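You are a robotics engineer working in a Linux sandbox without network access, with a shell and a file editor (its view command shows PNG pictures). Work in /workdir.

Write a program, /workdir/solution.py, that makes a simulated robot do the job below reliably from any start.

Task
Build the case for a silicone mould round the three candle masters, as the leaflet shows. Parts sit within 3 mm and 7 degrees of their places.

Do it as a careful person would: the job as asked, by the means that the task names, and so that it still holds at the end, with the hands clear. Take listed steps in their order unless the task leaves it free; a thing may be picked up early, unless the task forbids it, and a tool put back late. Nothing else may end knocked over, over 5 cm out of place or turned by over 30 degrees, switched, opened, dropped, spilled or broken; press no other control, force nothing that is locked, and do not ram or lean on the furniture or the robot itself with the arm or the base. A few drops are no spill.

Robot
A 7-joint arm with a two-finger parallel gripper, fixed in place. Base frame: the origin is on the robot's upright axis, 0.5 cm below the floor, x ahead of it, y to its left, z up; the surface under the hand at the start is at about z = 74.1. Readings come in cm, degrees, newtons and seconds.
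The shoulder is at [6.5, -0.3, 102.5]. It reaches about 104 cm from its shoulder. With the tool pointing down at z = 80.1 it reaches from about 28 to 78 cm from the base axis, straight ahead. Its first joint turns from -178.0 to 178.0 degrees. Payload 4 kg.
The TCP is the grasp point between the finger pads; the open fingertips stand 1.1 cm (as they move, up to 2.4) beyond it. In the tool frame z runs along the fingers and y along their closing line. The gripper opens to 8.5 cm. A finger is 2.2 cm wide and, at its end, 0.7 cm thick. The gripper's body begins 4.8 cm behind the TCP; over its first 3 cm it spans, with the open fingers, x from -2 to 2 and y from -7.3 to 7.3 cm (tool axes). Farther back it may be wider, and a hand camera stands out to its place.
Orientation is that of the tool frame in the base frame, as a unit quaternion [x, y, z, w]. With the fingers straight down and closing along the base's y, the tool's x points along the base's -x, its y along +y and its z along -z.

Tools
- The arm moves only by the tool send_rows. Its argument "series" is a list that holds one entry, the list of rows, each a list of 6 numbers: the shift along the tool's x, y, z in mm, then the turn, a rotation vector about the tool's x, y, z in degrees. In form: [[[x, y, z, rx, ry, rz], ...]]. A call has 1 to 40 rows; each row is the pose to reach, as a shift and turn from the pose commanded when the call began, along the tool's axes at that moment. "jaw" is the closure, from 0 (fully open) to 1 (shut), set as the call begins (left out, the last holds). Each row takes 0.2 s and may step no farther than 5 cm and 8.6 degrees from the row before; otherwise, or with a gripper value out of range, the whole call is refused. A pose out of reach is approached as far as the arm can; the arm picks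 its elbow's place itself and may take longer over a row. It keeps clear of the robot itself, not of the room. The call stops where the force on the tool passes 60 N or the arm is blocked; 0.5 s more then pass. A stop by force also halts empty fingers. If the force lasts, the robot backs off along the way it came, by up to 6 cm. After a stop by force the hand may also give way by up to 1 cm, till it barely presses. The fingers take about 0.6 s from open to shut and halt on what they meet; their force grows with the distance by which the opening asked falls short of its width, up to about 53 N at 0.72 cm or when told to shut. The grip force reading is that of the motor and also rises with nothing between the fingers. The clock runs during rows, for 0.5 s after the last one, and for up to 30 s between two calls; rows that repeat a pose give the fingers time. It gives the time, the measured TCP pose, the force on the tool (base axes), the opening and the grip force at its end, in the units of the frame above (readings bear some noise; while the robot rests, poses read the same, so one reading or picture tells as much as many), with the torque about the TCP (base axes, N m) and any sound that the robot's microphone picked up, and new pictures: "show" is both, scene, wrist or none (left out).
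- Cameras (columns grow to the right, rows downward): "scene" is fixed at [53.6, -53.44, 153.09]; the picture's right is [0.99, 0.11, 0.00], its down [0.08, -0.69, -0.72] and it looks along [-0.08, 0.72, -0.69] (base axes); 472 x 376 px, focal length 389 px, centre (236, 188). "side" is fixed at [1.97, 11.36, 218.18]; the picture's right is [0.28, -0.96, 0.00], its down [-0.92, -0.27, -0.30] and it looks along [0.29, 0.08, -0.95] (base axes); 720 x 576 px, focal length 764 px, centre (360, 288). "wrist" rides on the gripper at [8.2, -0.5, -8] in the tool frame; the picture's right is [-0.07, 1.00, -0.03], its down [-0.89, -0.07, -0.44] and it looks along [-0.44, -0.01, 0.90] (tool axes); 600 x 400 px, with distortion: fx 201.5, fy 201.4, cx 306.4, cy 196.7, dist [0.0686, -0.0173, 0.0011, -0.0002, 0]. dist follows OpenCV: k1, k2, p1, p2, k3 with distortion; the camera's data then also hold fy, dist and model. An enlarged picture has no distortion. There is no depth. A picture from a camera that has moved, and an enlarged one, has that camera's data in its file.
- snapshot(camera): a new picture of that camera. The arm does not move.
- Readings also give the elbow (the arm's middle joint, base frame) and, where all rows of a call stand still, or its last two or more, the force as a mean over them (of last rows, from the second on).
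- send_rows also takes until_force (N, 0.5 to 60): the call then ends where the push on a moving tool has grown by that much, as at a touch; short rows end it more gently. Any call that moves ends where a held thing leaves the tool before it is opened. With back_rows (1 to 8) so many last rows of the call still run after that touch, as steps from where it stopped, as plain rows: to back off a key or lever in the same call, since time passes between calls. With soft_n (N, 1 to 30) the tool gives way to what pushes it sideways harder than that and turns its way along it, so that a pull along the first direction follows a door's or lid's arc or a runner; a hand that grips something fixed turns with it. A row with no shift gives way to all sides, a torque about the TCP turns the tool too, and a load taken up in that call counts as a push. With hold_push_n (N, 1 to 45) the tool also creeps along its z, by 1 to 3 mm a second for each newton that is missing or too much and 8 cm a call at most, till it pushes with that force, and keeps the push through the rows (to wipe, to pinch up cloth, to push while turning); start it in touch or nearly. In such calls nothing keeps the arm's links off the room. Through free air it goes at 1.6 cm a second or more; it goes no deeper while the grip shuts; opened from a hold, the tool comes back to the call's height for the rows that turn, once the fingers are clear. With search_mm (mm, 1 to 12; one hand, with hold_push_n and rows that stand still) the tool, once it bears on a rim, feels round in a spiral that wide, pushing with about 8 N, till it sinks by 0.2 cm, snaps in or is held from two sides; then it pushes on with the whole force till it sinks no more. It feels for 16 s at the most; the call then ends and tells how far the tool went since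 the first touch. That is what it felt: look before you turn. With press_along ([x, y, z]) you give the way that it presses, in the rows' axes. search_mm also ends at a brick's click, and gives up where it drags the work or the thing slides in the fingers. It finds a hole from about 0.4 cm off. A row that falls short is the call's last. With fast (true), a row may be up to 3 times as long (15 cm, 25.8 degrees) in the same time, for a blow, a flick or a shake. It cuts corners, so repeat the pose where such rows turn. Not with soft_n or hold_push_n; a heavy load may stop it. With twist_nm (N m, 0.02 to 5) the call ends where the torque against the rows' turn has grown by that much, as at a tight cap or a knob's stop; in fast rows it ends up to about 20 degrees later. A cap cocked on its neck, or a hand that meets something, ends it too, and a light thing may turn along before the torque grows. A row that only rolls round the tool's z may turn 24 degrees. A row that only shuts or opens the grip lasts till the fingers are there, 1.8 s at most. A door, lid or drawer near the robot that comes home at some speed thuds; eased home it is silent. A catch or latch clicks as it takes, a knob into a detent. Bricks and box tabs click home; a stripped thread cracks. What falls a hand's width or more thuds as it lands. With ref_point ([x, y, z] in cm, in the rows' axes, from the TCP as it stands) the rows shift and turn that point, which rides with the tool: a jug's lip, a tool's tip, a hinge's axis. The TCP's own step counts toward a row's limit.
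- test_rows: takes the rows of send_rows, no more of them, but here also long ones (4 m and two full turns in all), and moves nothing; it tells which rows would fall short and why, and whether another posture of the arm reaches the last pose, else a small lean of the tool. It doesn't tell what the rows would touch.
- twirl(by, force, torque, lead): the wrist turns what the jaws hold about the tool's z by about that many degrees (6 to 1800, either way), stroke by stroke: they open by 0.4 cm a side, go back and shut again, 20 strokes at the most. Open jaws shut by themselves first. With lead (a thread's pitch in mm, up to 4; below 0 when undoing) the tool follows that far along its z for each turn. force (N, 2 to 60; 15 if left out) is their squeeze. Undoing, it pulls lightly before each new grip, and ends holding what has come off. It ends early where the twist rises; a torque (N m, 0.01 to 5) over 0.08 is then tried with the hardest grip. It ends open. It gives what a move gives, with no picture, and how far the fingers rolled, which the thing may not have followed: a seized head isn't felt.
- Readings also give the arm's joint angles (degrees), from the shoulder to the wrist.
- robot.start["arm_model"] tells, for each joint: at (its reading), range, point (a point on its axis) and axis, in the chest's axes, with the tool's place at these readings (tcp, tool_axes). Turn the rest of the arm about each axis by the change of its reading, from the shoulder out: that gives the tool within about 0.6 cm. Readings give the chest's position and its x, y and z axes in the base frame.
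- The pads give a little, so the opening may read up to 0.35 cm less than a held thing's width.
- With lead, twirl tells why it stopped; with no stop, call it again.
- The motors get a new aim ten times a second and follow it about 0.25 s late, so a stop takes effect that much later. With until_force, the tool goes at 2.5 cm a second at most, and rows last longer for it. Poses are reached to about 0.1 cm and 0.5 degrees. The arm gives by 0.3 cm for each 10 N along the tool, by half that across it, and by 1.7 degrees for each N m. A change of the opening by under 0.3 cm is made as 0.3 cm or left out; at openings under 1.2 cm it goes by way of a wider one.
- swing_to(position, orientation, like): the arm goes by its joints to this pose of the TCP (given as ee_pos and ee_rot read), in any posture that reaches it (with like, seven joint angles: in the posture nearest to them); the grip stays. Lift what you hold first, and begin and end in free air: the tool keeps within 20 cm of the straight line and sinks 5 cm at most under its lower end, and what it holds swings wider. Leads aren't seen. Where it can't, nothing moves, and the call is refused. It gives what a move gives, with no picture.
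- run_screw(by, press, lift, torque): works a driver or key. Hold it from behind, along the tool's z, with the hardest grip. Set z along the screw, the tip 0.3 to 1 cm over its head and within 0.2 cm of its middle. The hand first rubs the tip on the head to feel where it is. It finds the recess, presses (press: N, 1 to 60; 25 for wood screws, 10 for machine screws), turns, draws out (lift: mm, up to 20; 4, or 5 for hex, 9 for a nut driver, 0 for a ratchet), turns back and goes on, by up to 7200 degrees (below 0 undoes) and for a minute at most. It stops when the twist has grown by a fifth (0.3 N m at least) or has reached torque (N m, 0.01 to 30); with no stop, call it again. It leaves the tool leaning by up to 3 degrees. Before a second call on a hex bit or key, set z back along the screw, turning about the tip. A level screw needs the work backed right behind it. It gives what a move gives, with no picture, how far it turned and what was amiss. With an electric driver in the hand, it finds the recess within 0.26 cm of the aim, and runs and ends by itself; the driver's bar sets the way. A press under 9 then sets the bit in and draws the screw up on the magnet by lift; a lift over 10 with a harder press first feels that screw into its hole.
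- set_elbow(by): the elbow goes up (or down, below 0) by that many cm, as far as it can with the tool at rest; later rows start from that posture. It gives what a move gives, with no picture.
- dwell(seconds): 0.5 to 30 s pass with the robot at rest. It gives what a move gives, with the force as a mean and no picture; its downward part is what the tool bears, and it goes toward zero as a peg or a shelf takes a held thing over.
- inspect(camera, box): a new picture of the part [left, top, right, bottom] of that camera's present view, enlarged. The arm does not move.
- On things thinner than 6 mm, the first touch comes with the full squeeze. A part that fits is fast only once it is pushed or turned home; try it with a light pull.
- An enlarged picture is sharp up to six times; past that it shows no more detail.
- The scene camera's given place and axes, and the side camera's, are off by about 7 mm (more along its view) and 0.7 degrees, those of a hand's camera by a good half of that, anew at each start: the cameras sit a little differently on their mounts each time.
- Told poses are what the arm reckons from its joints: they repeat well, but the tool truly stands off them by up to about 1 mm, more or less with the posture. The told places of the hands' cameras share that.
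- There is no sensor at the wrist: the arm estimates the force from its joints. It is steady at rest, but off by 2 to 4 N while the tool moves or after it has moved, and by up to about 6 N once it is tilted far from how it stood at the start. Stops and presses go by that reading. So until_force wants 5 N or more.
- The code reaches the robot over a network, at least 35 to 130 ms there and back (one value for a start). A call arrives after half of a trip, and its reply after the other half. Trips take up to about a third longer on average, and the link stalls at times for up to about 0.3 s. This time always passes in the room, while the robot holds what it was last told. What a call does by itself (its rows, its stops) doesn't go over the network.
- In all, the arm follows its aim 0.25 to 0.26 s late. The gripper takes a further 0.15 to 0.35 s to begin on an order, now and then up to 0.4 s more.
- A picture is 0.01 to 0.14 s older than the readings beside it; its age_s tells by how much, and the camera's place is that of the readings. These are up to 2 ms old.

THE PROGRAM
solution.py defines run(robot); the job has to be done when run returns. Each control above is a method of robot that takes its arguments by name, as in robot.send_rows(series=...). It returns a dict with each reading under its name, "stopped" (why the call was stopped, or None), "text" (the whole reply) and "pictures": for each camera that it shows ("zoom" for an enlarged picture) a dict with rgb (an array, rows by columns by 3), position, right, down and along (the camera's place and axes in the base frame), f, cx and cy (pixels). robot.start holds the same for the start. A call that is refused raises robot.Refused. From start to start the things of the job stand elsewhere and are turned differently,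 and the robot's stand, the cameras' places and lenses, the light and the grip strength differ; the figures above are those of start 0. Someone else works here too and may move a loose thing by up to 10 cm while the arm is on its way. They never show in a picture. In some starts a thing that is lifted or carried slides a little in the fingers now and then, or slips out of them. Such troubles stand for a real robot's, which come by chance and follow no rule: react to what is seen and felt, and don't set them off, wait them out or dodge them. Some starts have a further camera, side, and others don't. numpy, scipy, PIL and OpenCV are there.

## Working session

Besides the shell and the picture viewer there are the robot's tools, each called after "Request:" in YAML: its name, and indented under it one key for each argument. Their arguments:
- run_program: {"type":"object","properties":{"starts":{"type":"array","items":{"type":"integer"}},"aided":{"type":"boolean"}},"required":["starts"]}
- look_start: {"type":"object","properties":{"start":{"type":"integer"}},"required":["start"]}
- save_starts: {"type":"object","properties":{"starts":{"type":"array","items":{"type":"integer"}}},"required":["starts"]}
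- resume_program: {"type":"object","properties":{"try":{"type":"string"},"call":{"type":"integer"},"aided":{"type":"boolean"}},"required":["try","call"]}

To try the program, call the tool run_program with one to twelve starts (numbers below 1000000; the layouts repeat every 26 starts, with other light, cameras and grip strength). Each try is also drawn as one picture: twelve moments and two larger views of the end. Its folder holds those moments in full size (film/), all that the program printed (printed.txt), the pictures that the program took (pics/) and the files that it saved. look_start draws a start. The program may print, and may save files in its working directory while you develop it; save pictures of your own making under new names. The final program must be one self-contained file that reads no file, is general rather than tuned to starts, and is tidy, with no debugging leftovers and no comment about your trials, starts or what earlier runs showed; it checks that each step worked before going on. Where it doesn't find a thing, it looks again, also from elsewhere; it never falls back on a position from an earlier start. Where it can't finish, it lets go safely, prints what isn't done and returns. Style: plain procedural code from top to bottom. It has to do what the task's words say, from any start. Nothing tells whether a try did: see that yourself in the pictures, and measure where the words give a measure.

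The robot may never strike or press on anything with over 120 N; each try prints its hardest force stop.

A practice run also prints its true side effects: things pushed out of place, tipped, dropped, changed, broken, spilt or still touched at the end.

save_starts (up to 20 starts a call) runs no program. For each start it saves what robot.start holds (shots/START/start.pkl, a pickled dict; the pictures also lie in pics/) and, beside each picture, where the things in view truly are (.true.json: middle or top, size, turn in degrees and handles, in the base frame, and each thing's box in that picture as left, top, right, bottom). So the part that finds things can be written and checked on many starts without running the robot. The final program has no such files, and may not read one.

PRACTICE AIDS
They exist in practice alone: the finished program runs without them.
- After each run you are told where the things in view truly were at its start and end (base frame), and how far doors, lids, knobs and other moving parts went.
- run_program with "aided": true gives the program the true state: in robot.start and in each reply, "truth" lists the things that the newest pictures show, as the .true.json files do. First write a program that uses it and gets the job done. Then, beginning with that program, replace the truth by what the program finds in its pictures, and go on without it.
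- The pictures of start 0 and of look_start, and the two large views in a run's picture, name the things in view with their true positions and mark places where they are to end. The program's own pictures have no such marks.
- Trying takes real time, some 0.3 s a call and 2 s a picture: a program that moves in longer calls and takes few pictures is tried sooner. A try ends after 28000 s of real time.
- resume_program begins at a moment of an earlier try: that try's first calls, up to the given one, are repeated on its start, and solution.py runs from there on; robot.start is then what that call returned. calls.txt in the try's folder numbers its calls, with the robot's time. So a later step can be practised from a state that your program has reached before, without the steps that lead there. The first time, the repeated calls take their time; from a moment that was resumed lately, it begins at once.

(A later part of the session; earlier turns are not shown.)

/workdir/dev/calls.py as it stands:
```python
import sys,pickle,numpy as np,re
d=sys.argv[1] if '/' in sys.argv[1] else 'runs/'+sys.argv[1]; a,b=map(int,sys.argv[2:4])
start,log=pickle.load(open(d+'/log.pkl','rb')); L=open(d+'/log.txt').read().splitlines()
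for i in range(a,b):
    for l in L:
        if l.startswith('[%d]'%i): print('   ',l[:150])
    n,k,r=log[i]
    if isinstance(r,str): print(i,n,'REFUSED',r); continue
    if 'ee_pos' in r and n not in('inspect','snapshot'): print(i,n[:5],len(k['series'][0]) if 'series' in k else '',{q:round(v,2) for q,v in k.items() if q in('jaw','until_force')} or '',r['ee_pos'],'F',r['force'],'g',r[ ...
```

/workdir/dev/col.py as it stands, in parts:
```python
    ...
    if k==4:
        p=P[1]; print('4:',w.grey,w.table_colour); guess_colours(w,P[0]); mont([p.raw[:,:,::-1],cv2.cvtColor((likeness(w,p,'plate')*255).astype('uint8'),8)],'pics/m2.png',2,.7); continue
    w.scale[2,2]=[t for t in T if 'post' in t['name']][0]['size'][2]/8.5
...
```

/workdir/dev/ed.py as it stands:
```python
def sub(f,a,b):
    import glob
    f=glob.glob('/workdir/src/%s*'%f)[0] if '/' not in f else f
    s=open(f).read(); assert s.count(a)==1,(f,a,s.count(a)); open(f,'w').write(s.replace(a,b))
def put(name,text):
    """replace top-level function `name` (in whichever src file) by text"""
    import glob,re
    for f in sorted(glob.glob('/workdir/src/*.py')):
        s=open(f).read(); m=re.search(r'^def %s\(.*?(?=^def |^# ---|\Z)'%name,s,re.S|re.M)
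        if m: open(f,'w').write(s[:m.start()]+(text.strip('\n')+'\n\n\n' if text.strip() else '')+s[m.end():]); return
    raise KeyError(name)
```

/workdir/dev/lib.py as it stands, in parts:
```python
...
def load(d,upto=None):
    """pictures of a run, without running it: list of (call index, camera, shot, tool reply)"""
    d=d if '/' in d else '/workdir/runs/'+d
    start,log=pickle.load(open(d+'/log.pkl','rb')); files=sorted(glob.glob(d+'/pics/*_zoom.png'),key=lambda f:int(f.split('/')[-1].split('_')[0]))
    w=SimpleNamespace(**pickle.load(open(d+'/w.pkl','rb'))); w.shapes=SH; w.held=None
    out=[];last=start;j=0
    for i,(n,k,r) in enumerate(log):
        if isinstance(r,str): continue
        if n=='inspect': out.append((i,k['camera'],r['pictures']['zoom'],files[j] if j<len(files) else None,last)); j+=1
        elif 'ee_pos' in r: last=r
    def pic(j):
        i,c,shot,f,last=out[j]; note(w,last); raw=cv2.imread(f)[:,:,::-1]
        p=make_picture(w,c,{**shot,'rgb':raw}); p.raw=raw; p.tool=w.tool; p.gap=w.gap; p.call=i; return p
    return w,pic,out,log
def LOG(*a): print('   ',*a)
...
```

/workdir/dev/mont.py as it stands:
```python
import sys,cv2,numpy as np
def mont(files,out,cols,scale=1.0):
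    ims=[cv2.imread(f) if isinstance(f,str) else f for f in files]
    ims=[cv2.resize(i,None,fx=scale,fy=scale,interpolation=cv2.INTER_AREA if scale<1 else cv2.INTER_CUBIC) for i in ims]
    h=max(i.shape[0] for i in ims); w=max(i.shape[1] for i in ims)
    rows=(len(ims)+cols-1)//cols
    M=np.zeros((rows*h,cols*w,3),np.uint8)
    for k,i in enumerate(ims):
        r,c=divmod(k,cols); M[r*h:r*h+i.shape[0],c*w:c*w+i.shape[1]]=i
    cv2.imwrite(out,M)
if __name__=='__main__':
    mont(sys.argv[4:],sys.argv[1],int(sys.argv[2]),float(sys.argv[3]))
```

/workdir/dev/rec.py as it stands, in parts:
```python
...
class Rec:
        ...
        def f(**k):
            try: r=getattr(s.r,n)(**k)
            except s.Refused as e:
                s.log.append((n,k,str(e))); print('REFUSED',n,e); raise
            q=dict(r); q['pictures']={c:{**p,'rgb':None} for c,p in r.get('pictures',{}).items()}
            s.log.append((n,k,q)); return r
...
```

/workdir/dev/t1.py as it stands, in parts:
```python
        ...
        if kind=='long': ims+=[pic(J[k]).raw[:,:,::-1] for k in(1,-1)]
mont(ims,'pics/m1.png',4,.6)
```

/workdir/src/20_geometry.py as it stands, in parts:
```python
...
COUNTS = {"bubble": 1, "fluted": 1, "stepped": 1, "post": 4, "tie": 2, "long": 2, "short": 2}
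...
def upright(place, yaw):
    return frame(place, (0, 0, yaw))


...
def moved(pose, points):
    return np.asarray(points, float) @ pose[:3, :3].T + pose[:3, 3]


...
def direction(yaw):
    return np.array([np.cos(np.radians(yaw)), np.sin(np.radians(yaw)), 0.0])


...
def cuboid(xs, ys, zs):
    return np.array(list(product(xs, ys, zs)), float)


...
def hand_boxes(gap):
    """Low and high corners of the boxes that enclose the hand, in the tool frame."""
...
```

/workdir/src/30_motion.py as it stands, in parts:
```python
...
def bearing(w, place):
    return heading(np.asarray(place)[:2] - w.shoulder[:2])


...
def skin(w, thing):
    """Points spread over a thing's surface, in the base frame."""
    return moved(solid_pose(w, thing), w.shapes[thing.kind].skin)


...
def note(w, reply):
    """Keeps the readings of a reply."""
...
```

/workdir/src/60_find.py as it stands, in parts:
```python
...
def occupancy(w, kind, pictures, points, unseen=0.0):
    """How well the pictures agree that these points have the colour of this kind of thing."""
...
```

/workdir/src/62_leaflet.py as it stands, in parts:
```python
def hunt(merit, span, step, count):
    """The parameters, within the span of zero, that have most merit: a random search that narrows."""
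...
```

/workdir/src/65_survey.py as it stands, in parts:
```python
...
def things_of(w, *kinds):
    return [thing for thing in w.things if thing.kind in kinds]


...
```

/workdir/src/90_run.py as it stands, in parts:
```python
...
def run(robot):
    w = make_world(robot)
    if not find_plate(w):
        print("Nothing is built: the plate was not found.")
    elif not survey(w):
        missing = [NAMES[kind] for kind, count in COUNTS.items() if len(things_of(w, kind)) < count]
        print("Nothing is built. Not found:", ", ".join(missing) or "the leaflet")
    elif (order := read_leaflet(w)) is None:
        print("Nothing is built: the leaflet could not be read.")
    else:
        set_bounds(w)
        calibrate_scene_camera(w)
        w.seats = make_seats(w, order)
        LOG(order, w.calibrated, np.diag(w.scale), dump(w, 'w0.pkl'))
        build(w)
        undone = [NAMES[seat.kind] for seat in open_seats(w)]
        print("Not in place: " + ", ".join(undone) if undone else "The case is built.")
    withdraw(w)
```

```bash
cd /workdir && cat > dev/sum.sh <<'EOF'
#!/bin/bash
# notable events of runs: dev/sum.sh 016 [start]
for d in /workdir/runs/$1_start${2:-*}; do echo "=== $(basename $d)"; grep -E "touch False|\['wrist'\]|==|LOST|FAILED|REVIEW|search|TRUTH|SLID|PUSH" $d/log.txt | grep -vE "cost [1-9] pick \[|TRUTH panel block" | sed 's/; the commanded pose is now the measured one//; s/stopped in row/row/; s/candle master//; s/array//g; s/the held thing left the tool/SLIP/; s/  */ /g' | cut -c1-125 | head -${3:-22}; done
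EOF
chmod +x dev/sum.sh; dev/sum.sh 016
```

```text
=== 016_start29
[305] GRASP FAILED row 2: the force on the tool changed by as much as was asked; the commanded pose now lies on the row's lin
[307] REVIEW [23.43 69.05 72.18]
[316] REVIEW [23.48 69.08 72.17]
[325] REVIEW [23.48 69.06 72.19]
[334] REVIEW [23.47 69.07 72.18]
[343] REVIEW [23.46 69.1 72.16]
[352] REVIEW [23.46 69.08 72.17]
[360] REVIEW [23.47 69.04 72.2 ]
[369] REVIEW [23.46 69.06 72.18]
[377] REVIEW [23.46 69.04 72.19]
[386] REVIEW [23.46 69.05 72.18]
[395] REVIEW [23.48 69.09 72.17]
[403] REVIEW [23.46 69.06 72.19]
[411] REVIEW [23.46 69.06 72.19]
[420] REVIEW [23.46 69.09 72.17]
[429] REVIEW [23.47 69.07 72.18]
[437] REVIEW [23.45 69.1 72.16]
=== 016_start31
[95] GRASP FAILED row 2: the force on the tool changed by as much as was asked; the commanded pose now lies on the row's line
[97] REVIEW [24.36 68.07 65.18]
[106] REVIEW [24.31 68.09 65.19]
[114] REVIEW [24.32 68.13 65.17]
[123] REVIEW [24.33 68.1 65.18]
[132] REVIEW [24.31 68.11 65.18]
[140] REVIEW [24.32 68.1 65.19]
[149] REVIEW [24.33 68.11 65.18]
[158] REVIEW [24.31 68.11 65.19]
[167] REVIEW [24.32 68.1 65.18]
[175] REVIEW [24.31 68.16 65.16]
[184] REVIEW [24.31 68.12 65.18]
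[193] REVIEW [24.33 68.1 65.19]
[201] REVIEW [24.33 68.12 65.18]
[210] REVIEW [24.31 68.12 65.18]
[219] REVIEW [24.32 68.11 65.18]
[228] REVIEW [24.32 68.13 65.17]
=== 016_start32
[86] hold SLID [-0. -0. -0.39] [ 0.1 -0.54 0.02] [115 58] [125 60]
[97] == fluted 162.1 cost 12 pick [17. 0.] put [17. 0.] x-0.3 w4.3 r78 -> seat
[135] hold SLID [ 0. -0. -0.45] [-0.14 1.08 0.02] [67 54] [88 55]
[161] hold SLID [ 0.17 -0.01 -1.75] [-0.12 -5.16 -0.03] [66 46] [74 48]
[165] hold SLID [-0.18 0.01 -1.18] [0.31 1.99 0.11] [93 60] [104 82]
[209] LOST SLIP 0.0
[212] REVIEW [47.03 28.49 85.96]
[221] search post 0.87 (([47.55, 32.94, 76.99]), ([-0.94, -0.13, 0.32]))
[222] TRUTH corner post [47.6, 32.8, 77.1] -11.0 71 z0 0.1
[222] == post 343.3 cost 10 pick [-38. 8.] put [33. 0.] x-1.3 w2.3 r50 -> seat
[232] hold SLID [ 0.34 -0.02 0.03] [-0.19 -3.22 -0.69] [162 115] [172 116]
[262] hold SLID [-0.12 -0. -0.28] [ 0.12 -2.52 -0.28] [71 58] [81 76]
[347] GRASP FAILED row 8: SLIP 0.0 10.19
[350] REVIEW [-0.24 59.92 85.13]
[361] search short 0.94 (([-0.25, 59.9 , 78.05]), ([-0. , -0.01, 1. ]))
[428] REVIEW [28.34 43.41 74.55]
=== 016_start33
[229] PUSH [-0.01 -0.01 0.32]
[234] == long 405.5 cost 11 pick [ 0. -6.] put [0. 0.] x0.0 w0.3 r76 -> seat
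[281] REVIEW [73.08 25.17 72.91]
[291] TRUTH short wall panel [73.6, 25.4, 76.1] 114.0 4 z0 0.6
[309] PUSH [0.03 0.01 0.28]
[358] REVIEW [50.81 42.13 72.31]
=== 016_start34
[112] PUSH [0.09 0.03 0.27]
[321] GRASP FAILED None 3.76 -0.02
[324] REVIEW [20.9 57.56 64.56]
[334] search tie 0.83 (([12.97, 58.88, 65.37]), ([0., 0., 1.]))
[335] TRUTH tie bar [12.9, 58.9, 65.4] 167.0 0 z0 0.0
[379] REVIEW [49.71 25.55 64.59]
=== 016_start35
[90] == fluted 158.9 cost 13 pick [25. 0.] put [25. 0.] x-0.5 w3.9 r84 -> seat
[244] hold SLID [-0.13 0.07 0.38] [1.76 0.27 0.44] [ 94 234] [127 234]
[365] REVIEW [50.3 35.3 74.2]
=== 016_start38
[84] GRASP FAILED None 5.71 0.02
[87] REVIEW [-0.29 72.8 74.53]
[98] search fluted 0.9 (([ 5.43, 67.56, 77.01]), ([0., 0., 1.]))
[99] TRUTH fluted [5.4, 67.6, 77.1] -113.0 0 z0 0.0
[371] REVIEW [34.45 58.22 74.47]
=== 016_start46
[94] PUSH [-0.02 -0.06 0.22]
[175] hold SLID [0.19 0.05 0.55] [0.33 4.79 0.15] [85 0] [123 0]
[180] hold SLID [-0.25 -0.06 -0.63] [-0.19 -5.71 -0.26] [63 33] [69 34]
[235] == long 381.3 cost 10 pick [17. 4.] put [17. 0.] x-2.7 w0.4 r77 -> seat
[347] REVIEW [47.84 37.17 65.57]
[357] TRUTH corner post [37.4, 41.6, 69.7] -48.0 0 z0 0.6
[357] TRUTH corner post [58.2, 32.8, 69.7] -48.0 0 z0 0.6
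[357] TRUTH corner post [51.0, 26.3, 69.7] 42.0 0 z0 0.6
[357] TRUTH corner post [44.7, 48.1, 69.7] -48.0 0 z0 0.6
```

```bash
cd /workdir && python3 dev/calls.py 016_start29 297 309 j; python3 dev/calls.py 016_start31 87 99 j; python3 dev/calls.py 016_start33 272 282 j;  python3 dev/calls.py 016_start34 313 323;  python3 dev/calls.py 016_start38 77 86
```

```text
297 send_ 6 {'jaw': 0.0} [53.44, 16.63, 85.77] F [-0.7, -0.4, 0.0] g 8.51 0.0 [ 20  37   2  91  -2  52 -58] 
    [300] confirm short [-0.    0.03  0.05 -0.05 -0.03 -0.13] [71 66] [80 87]
    [300] == tie 483.8 cost 2 pick [0. 0.] put [0. 0.] x0.0 w1.9 r71 -> seat
300 swing   [24.98, 68.21, 86.18] F [13.9, -17.2, 4.0] g 8.23 0.1 [ 74  68  -2  24   2  88 -56] 
    [303] confirm tie [-0.02 -0.09  0.05  0.08 -0.07 -0.03] [136 154] [156 156]
303 send_ 6 {'jaw': 0.55} [24.34, 68.81, 86.77] F [9.2, -11.3, 7.0] g 3.92 1.1 [ 74  68  -3  24   1  86 -56] 
304 send_ 7 {'until_force': 12} [24.29, 68.94, 86.54] F [-0.5, -1.5, 0.8] g 3.89 0.0 [ 73  66  -3  27   1  84 -55] stopped in row 2: the force on the tool changed by as much as was asked; the commanded pos
    [305] GRASP FAILED stopped in row 2: the force on the tool changed by as much as was asked; the commanded pose now lies on the row's line, as far alon
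305 send_ 6 {'jaw': 0.55} [24.35, 68.91, 86.6] F [0.5, -3.0, 1.7] g 3.89 0.0 [ 74  67  -3  27   1  84 -55] 
306 send_ 6 {'jaw': 0.0} [24.76, 68.22, 85.78] F [2.3, -15.6, -4.6] g 8.15 0.2 [ 73  67  -3  27   1  84 -55] 
    [307] REVIEW [23.43 69.05 72.18]
307 swing   [30.45, 60.41, 99.23] F [-0.3, -0.2, 0.8] g 8.51 0.2 [ 58  60  -2  21 -20 104 -77] 
87 send_ 6 {'jaw': 0.0} [59.75, 31.89, 78.23] F [0.5, 2.6, -0.4] g 8.5 0.1 [30 57  0 64  0 59  6] 
    [90] confirm bubble [ 0.07 -0.03 -0.04 -0.    0.19  0.08] [134 135] [139 138]
    [90] == fluted 152.3 cost 3 pick [0. 0.] put [0. 0.] x0.0 w4.2 r71 -> seat
90 swing   [25.9, 67.46, 78.25] F [16.5, -14.9, 2.4] g 8.29 0.1 [ 73  70   0  34  -1  75 -30] 
    [93] confirm fluted [-0.02 -0.15  0.07 -0.3  -0.1   0.83] [120 154] [130 158]
93 send_ 6 {'jaw': 0.28} [25.35, 68.02, 78.81] F [12.0, -11.2, 6.6] g 6.23 1.7 [ 73  69   0  35  -2  74 -30] 
94 send_ 7 {'until_force': 12} [25.35, 68.03, 78.76] F [0.5, -1.0, 1.2] g 6.19 0.3 [ 73  69   0  35  -1  74 -29] stopped in row 2: the force on the tool changed by as much as was asked; the commanded pos
    [95] GRASP FAILED stopped in row 2: the force on the tool changed by as much as was asked; the commanded pose now lies on the row's line, as far along
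95 send_ 6 {'jaw': 0.28} [25.4, 68.0, 78.73] F [1.0, -1.8, 0.7] g 6.19 0.1 [ 73  69   0  35  -1  74 -29] 
96 send_ 6 {'jaw': 0.0} [25.85, 67.51, 78.29] F [3.5, -8.3, -2.8] g 8.36 0.1 [ 73  69   0  36  -1  74 -29] 
    [97] REVIEW [24.36 68.07 65.18]
97 swing   [30.41, 63.34, 92.15] F [-1.0, -0.2, 0.1] g 8.47 0.2 [ 59  67  -3  20 -19  98 -77] 
272 send_ 22 {'until_force': 7} [55.5, 49.52, 80.73] F [1.6, 0.2, -0.9] g 0.36 87.9 [ 44  69  -3  33   3  79 102] stopped in row 22: the force on the tool changed by as much as was asked; the commanded po
    [273] down stopped in row 22: the force o [ 0.   -0.02  0.14] [1.6, 0.2, -0.9] 0.36
273 send_ 6 {'jaw': 0.85} [55.5, 49.52, 80.74] F [1.8, 0.2, -1.0] g 1.2 0.0 [ 44  69  -3  33   3  79 102] 
274 send_ 5  [55.5, 49.53, 86.46] F [1.9, -0.5, -1.9] g 1.2 0.1 [ 44  67  -3  27   3  87 103] 
275 send_ 6 {'jaw': 0.0} [55.48, 49.54, 86.44] F [1.8, -0.8, -1.5] g 8.52 0.1 [ 44  67  -3  27   3  87 103] 
    [278] confirm short [-0.   -0.03  0.12 -0.14 -0.    0.02] [78 40] [78 40]
    [278] == short 485.9 cost 4 pick [0. 0.] put [0. 0.] x0.0 w0.3 r72 -> seat
278 swing   [71.27, 24.49, 90.73] F [2.0, -0.1, -0.7] g 8.52 0.1 [ 21  65   2  21  -2  93 -86] 
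    [281] confirm short [-1.41  0.15 -0.01 -0.17 -0.03 -4.34] [70 37] [127 127]
    [281] REVIEW [73.08 25.17 72.91]
281 swing   [69.17, 16.26, 99.91] F [0.3, -0.3, -1.9] g 8.52 0.0 [  4  60  -2  22 -20 104 -79] 
    [315] confirm short [-0.   -0.02 -0.01 -0.04  0.04 -0.05] [74 40] [86 40]
    [315] == tie 538.9 cost 2 pick [0. 0.] put [0. 0.] x0.0 w1.7 r60 -> seat
315 swing   [20.93, 57.59, 78.62] F [0.6, -0.1, 1.6] g 8.51 0.0  
    [318] confirm tie [-0.08 -0.01 -0.04 -0.2   0.   -0.22] [149  93] [156 117]
318 send_ 6 {'jaw': 0.56} [20.93, 57.61, 78.63] F [0.9, -0.1, 1.5] g 3.76 0.1  
319 send_ 7 {'until_force': 12} [20.88, 57.58, 67.22] F [0.2, 0.1, 0.4] g 3.76 0.0  
    [321] still [ 0.04  0.14  0.01 -0.33 -0.03  1.21] [13] [156]
    [321] GRASP FAILED None 3.76 -0.02
321 send_ 6 {'jaw': 0.56} [20.87, 57.57, 67.24] F [0.1, 0.2, 0.5] g 3.76 0.1  
322 send_ 8  [20.9, 57.52, 78.43] F [1.3, 1.8, 0.3] g 3.76 0.2  
    [78] confirm bubble [ 0.01 -0.03  0.04  0.01  0.07 -0.07] [140 145] [141 149]
    [78] == fluted 132.4 cost 4 pick [10.  0.] put [10.  0.] x-0.2 w3.7 r73 -> seat
78 swing   [-0.06, 72.64, 88.94] F [0.5, 1.3, 0.5] g 8.5 0.0  
    [81] confirm fluted [-0.04 -0.03  0.01  0.12 -0.01  0.89] [122 135] [130 158]
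81 send_ 6 {'jaw': 0.33} [-0.07, 72.63, 88.89] F [0.3, 1.4, 0.4] g 5.71 0.1  
82 send_ 7 {'until_force': 12} [-0.0, 72.7, 77.25] F [0.2, 0.0, 2.3] g 5.71 0.1  
    [84] still [-0.07 -0.1  -0.05 -0.62  0.01  0.28] [11] [154]
    [84] GRASP FAILED None 5.71 0.02
84 send_ 6 {'jaw': 0.33} [-0.01, 72.69, 77.24] F [0.0, -0.4, 2.5] g 5.71 0.1  
85 send_ 8  [-0.01, 72.67, 88.52] F [1.2, -0.1, -0.5] g 5.71 0.0  
```

```bash
cd /workdir && python3 - <<'EOF'
import sys; sys.path.insert(0,'dev')
from lib import *
ims=[]
for d,i in (('016_start29',308),('016_start31',98)):
    w,pic,out,log=load(d)
    n=[j for j in range(len(out)) if out[j][1]=='scene'][0]
    for j in (n-2,n-3): ims.append(cv2.resize(pic(j).raw[:,:,::-1],(480,320),interpolation=cv2.INTER_AREA))
    ims.append(cv2.resize(w.robot.start['pictures']['scene']['rgb'][:,:,::-1],(400,320),interpolation=cv2.INTER_AREA))
mont(ims,'pics/m1.png',3)
ims=[cv2.resize(cv2.imread(glob.glob(f'shots/{k}/pics/*scene.png')[0])[:260],(236,130),interpolation=cv2.INTER_AREA) for k in range(26)]
for k,i in enumerate(ims): cv2.putText(i,str(k),(2,14),0,.5,(0,0,255),2)
mont(ims,'pics/m2.png',6)
EOF
```

```text
(no output)
```

View /workdir/pics/m1.png

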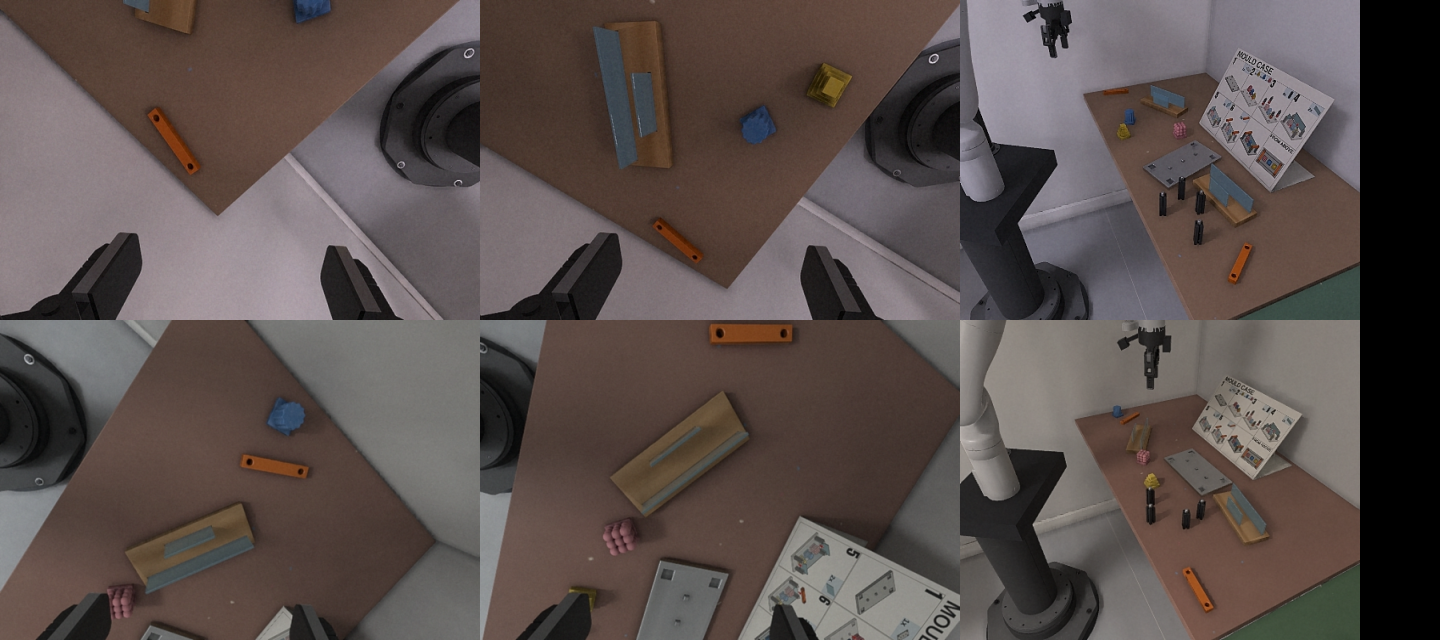

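View /workdir/pics/m2.png

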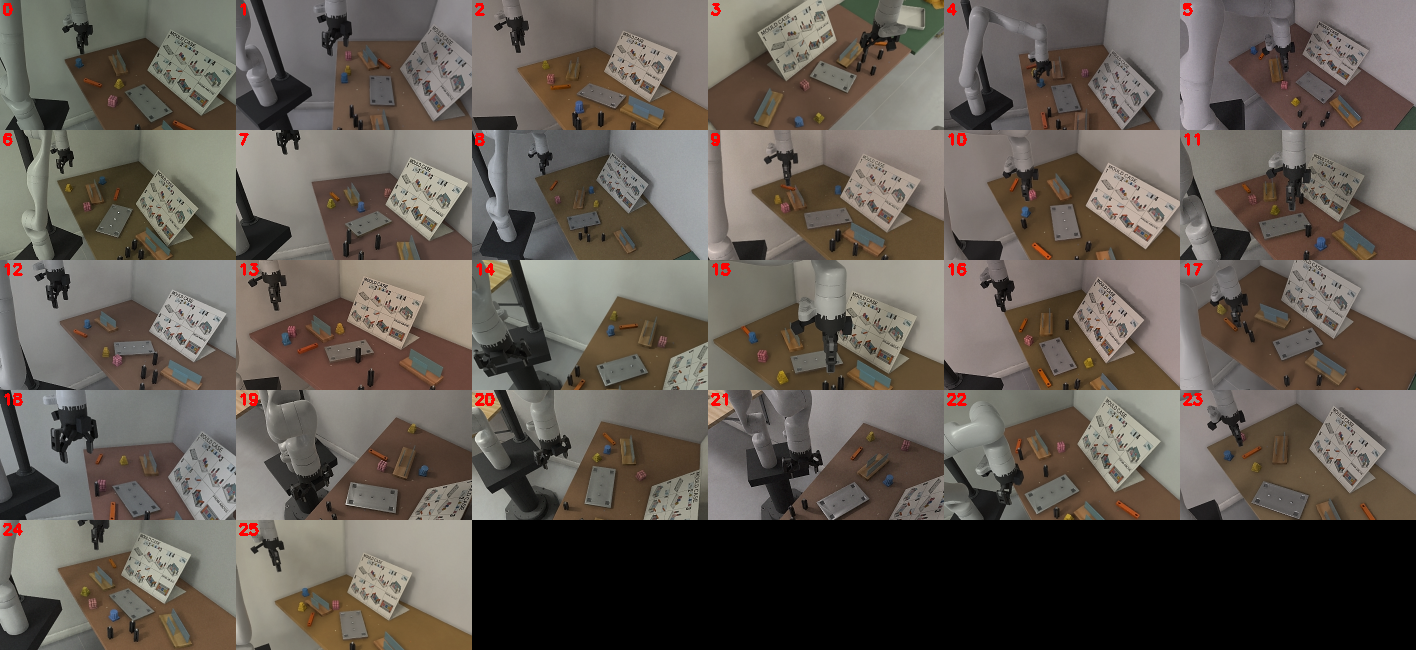

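```bash
cd /workdir && python3 - <<'EOF'
import sys; sys.path.insert(0,'dev')
from ed import *
put('set_bounds','''
def fit_table(w, pictures):
    """The table's left, back and front edge as half planes, or None if the pictures do not show them."""
    ahead = upright(w.plate.pose[:3, 3], bearing(w, w.plate.pose[:3, 3]))
    share, inset = np.array(list(product(np.linspace(0.1, 0.9, 12), (-4, -1.5, -0.4, 0.4, 1.5, 4)))).T
    typical = np.array([0, 55, 35, 25])

    def contrasts(trials):
        yaw, left, back, front = (trials + typical).T[..., None]
        flat = np.exp(1j * np.radians(yaw)) * np.array([share * (back + front) - front + 1j * (left - inset),
                                                        back - inset + 1j * (left - 25 * share),
                                                        inset - front + 1j * (left - 60 * share)])
        points = moved(ahead, np.stack([flat.real, flat.imag, 0 * flat.real], -1))
        return occupancy(w, "table", pictures, points, 0.5) @ np.sign(inset) / (inset > 0).sum()

    best = hunt(lambda trials: contrasts(trials).sum(0), (40, 40, 30, 25), (1.5, 2, 2, 2), 20000)
    yaw, *reaches = best + typical
    normals = [ahead[:2, :3] @ direction(yaw + side) for side in (90, 0, 180)]
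    LOG('table', best + typical, contrasts(best[None]).ravel())
    if contrasts(best[None]).min() < 0.3:
        return None
    return np.array([(*normal, -normal @ ahead[:2, 3] - reach) for normal, reach in zip(normals, reaches)])
''')
EOF
cat > dev/t7.py <<'EOF'
from lib import *
for d in sorted(glob.glob('runs/01[56]_*')):
    w,pic,out,log=load(d); vars(w).update(pickle.load(open(d+'/w0.pkl','rb')))
    L=open(d+'/log.txt').read().splitlines(); a,b=[int([l for l in L if k in l][-1].split(']')[0][1:]) for k in('touch','ink')]
    P=[pic(j) for j in range(len(out)) if a<out[j][0]<b-1]; t0=time.time()
    E=fit_table(w,P)
    if E is None: continue
    print(d[5:],'shoulder',E[:,:2]@w.shoulder[:2]+E[:,2],'nearest parts',(np.vstack([skin(w,t) for t in things_of(w,*COUNTS)])[:,:2]@E[:,:2].T+E[:,2]).max(0),'%.1fs'%(time.time()-t0),end=' ')
    far=[]
    for i,(n,k,r) in enumerate(log):
        if not isinstance(r,str) and n in('send_rows','swing_to'):
            note(w,r); c=np.vstack([moved(w.tool,cuboid(*bx.T)) for bx in hand_boxes(w.gap)]); far.append((round(float((c[:,:2]@E[0,:2]+E[0,2]).max()),1),i,round(float(norm(r['force'])))))
    print('hand',sorted(far)[-2:],'survey',max(f for f in far if f[1]<b))
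EOF
python3 dev/t7.py
```

```text
    table [-15.34  51.87   9.56  17.69] [0.96 0.39 0.96]
015_start14 shoulder [-67.39 -66.13  38.88] nearest parts [-16.71  11.48  -2.33] 2.8s hand [(-9.6, 203, 3), (-9.5, 196, 2)] survey (-15.1, 67, 2)
    table [15.26 71.27 58.93 16.51] [0.73 0.58 0.65]
015_start22 shoulder [ -59.3  -102.84   27.4 ] nearest parts [-18.81 -26.55  -8.78] 2.4s hand [(-13.7, 474, 1), (-13.6, 471, 1)] survey (-22.8, 40, 2)
    table [ 6.56 64.76 61.35 15.45] [0.98 0.99 0.96]
015_start23 shoulder [ -59.72 -105.18   28.37] nearest parts [ -5.8  -26.88  -4.01] 4.2s hand [(-1.7, 74, 3), (-1.6, 72, 2)] survey (-13.5, 54, 1)
    table [-3.23 61.26 48.7  18.65] [0.83 0.6  0.88]
015_start9 shoulder [ -64.46 -105.36   38.02] nearest parts [ -9.64 -20.69  -2.21] 2.5s hand [(-30.6, 54, 2), (-21.1, 40, 1)] survey (-21.1, 40, 1)
    table [ 8.27 62.64 41.98 19.6 ] [0.85 0.6  1.  ]
016_start29 shoulder [-54.24 -99.68  38.11] nearest parts [ -3.07 -26.98  -4.33] 2.4s hand [(2.9, 369, 2), (2.9, 442, 2)] survey (-13.1, 40, 1)
    table [ 6.62 60.7  36.82 30.96] [0.88 0.98 0.93]
016_start31 shoulder [-53.4  -99.73  31.95] nearest parts [ -2.71 -33.1   -4.43] 4.3s hand [(3.4, 180, 2), (3.4, 206, 1)] survey (-13.1, 54, 2)
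    table [-10.99  62.24  52.33  22.71] [0.97 0.98 0.95]
016_start32 shoulder [ -71.54 -100.24   25.2 ] nearest parts [-12.76 -34.54  -1.54] 4.5s hand [(-5.4, 120, 1), (-5.4, 123, 1)] survey (-19.3, 57, 1)
    table [-2.4  60.93 12.24 22.3 ] [0.97 0.06 1.  ]
    table [ 3.84 58.44 52.66 16.21] [1.   0.63 0.98]
016_start34 shoulder [ -55.05 -103.16   34.29] nearest parts [-11.64 -32.46  -5.02] 4.1s hand [(0.1, 339, 2), (1.8, 326, 34)] survey (-5.8, 54, 1)
    table [-3.24 61.52 48.55 18.57] [0.97 0.9  0.88]
016_start35 shoulder [ -64.72 -105.1    37.97] nearest parts [ -9.91 -20.53  -2.15] 4.1s hand [(-8.7, 347, 3), (-8.7, 349, 3)] survey (-19.7, 54, 2)
    table [-12.55  54.32  41.05  22.73] [0.95 0.86 0.93]
016_start38 shoulder [ -68.41 -104.3    40.52] nearest parts [-14.95 -33.8   -2.12] 2.2s hand [(-7.8, 81, 1), (-3.6, 89, 1)] survey (-18.7, 42, 3)
    table [-8.86 53.73 52.52 16.61] [0.94 0.69 1.  ]
016_start46 shoulder [ -62.35 -107.81   38.68] nearest parts [-11.73 -29.45  -1.18] 2.3s hand [(-9.6, 331, 2), (-9.1, 324, 3)] survey (-11.4, 40, 2)
```

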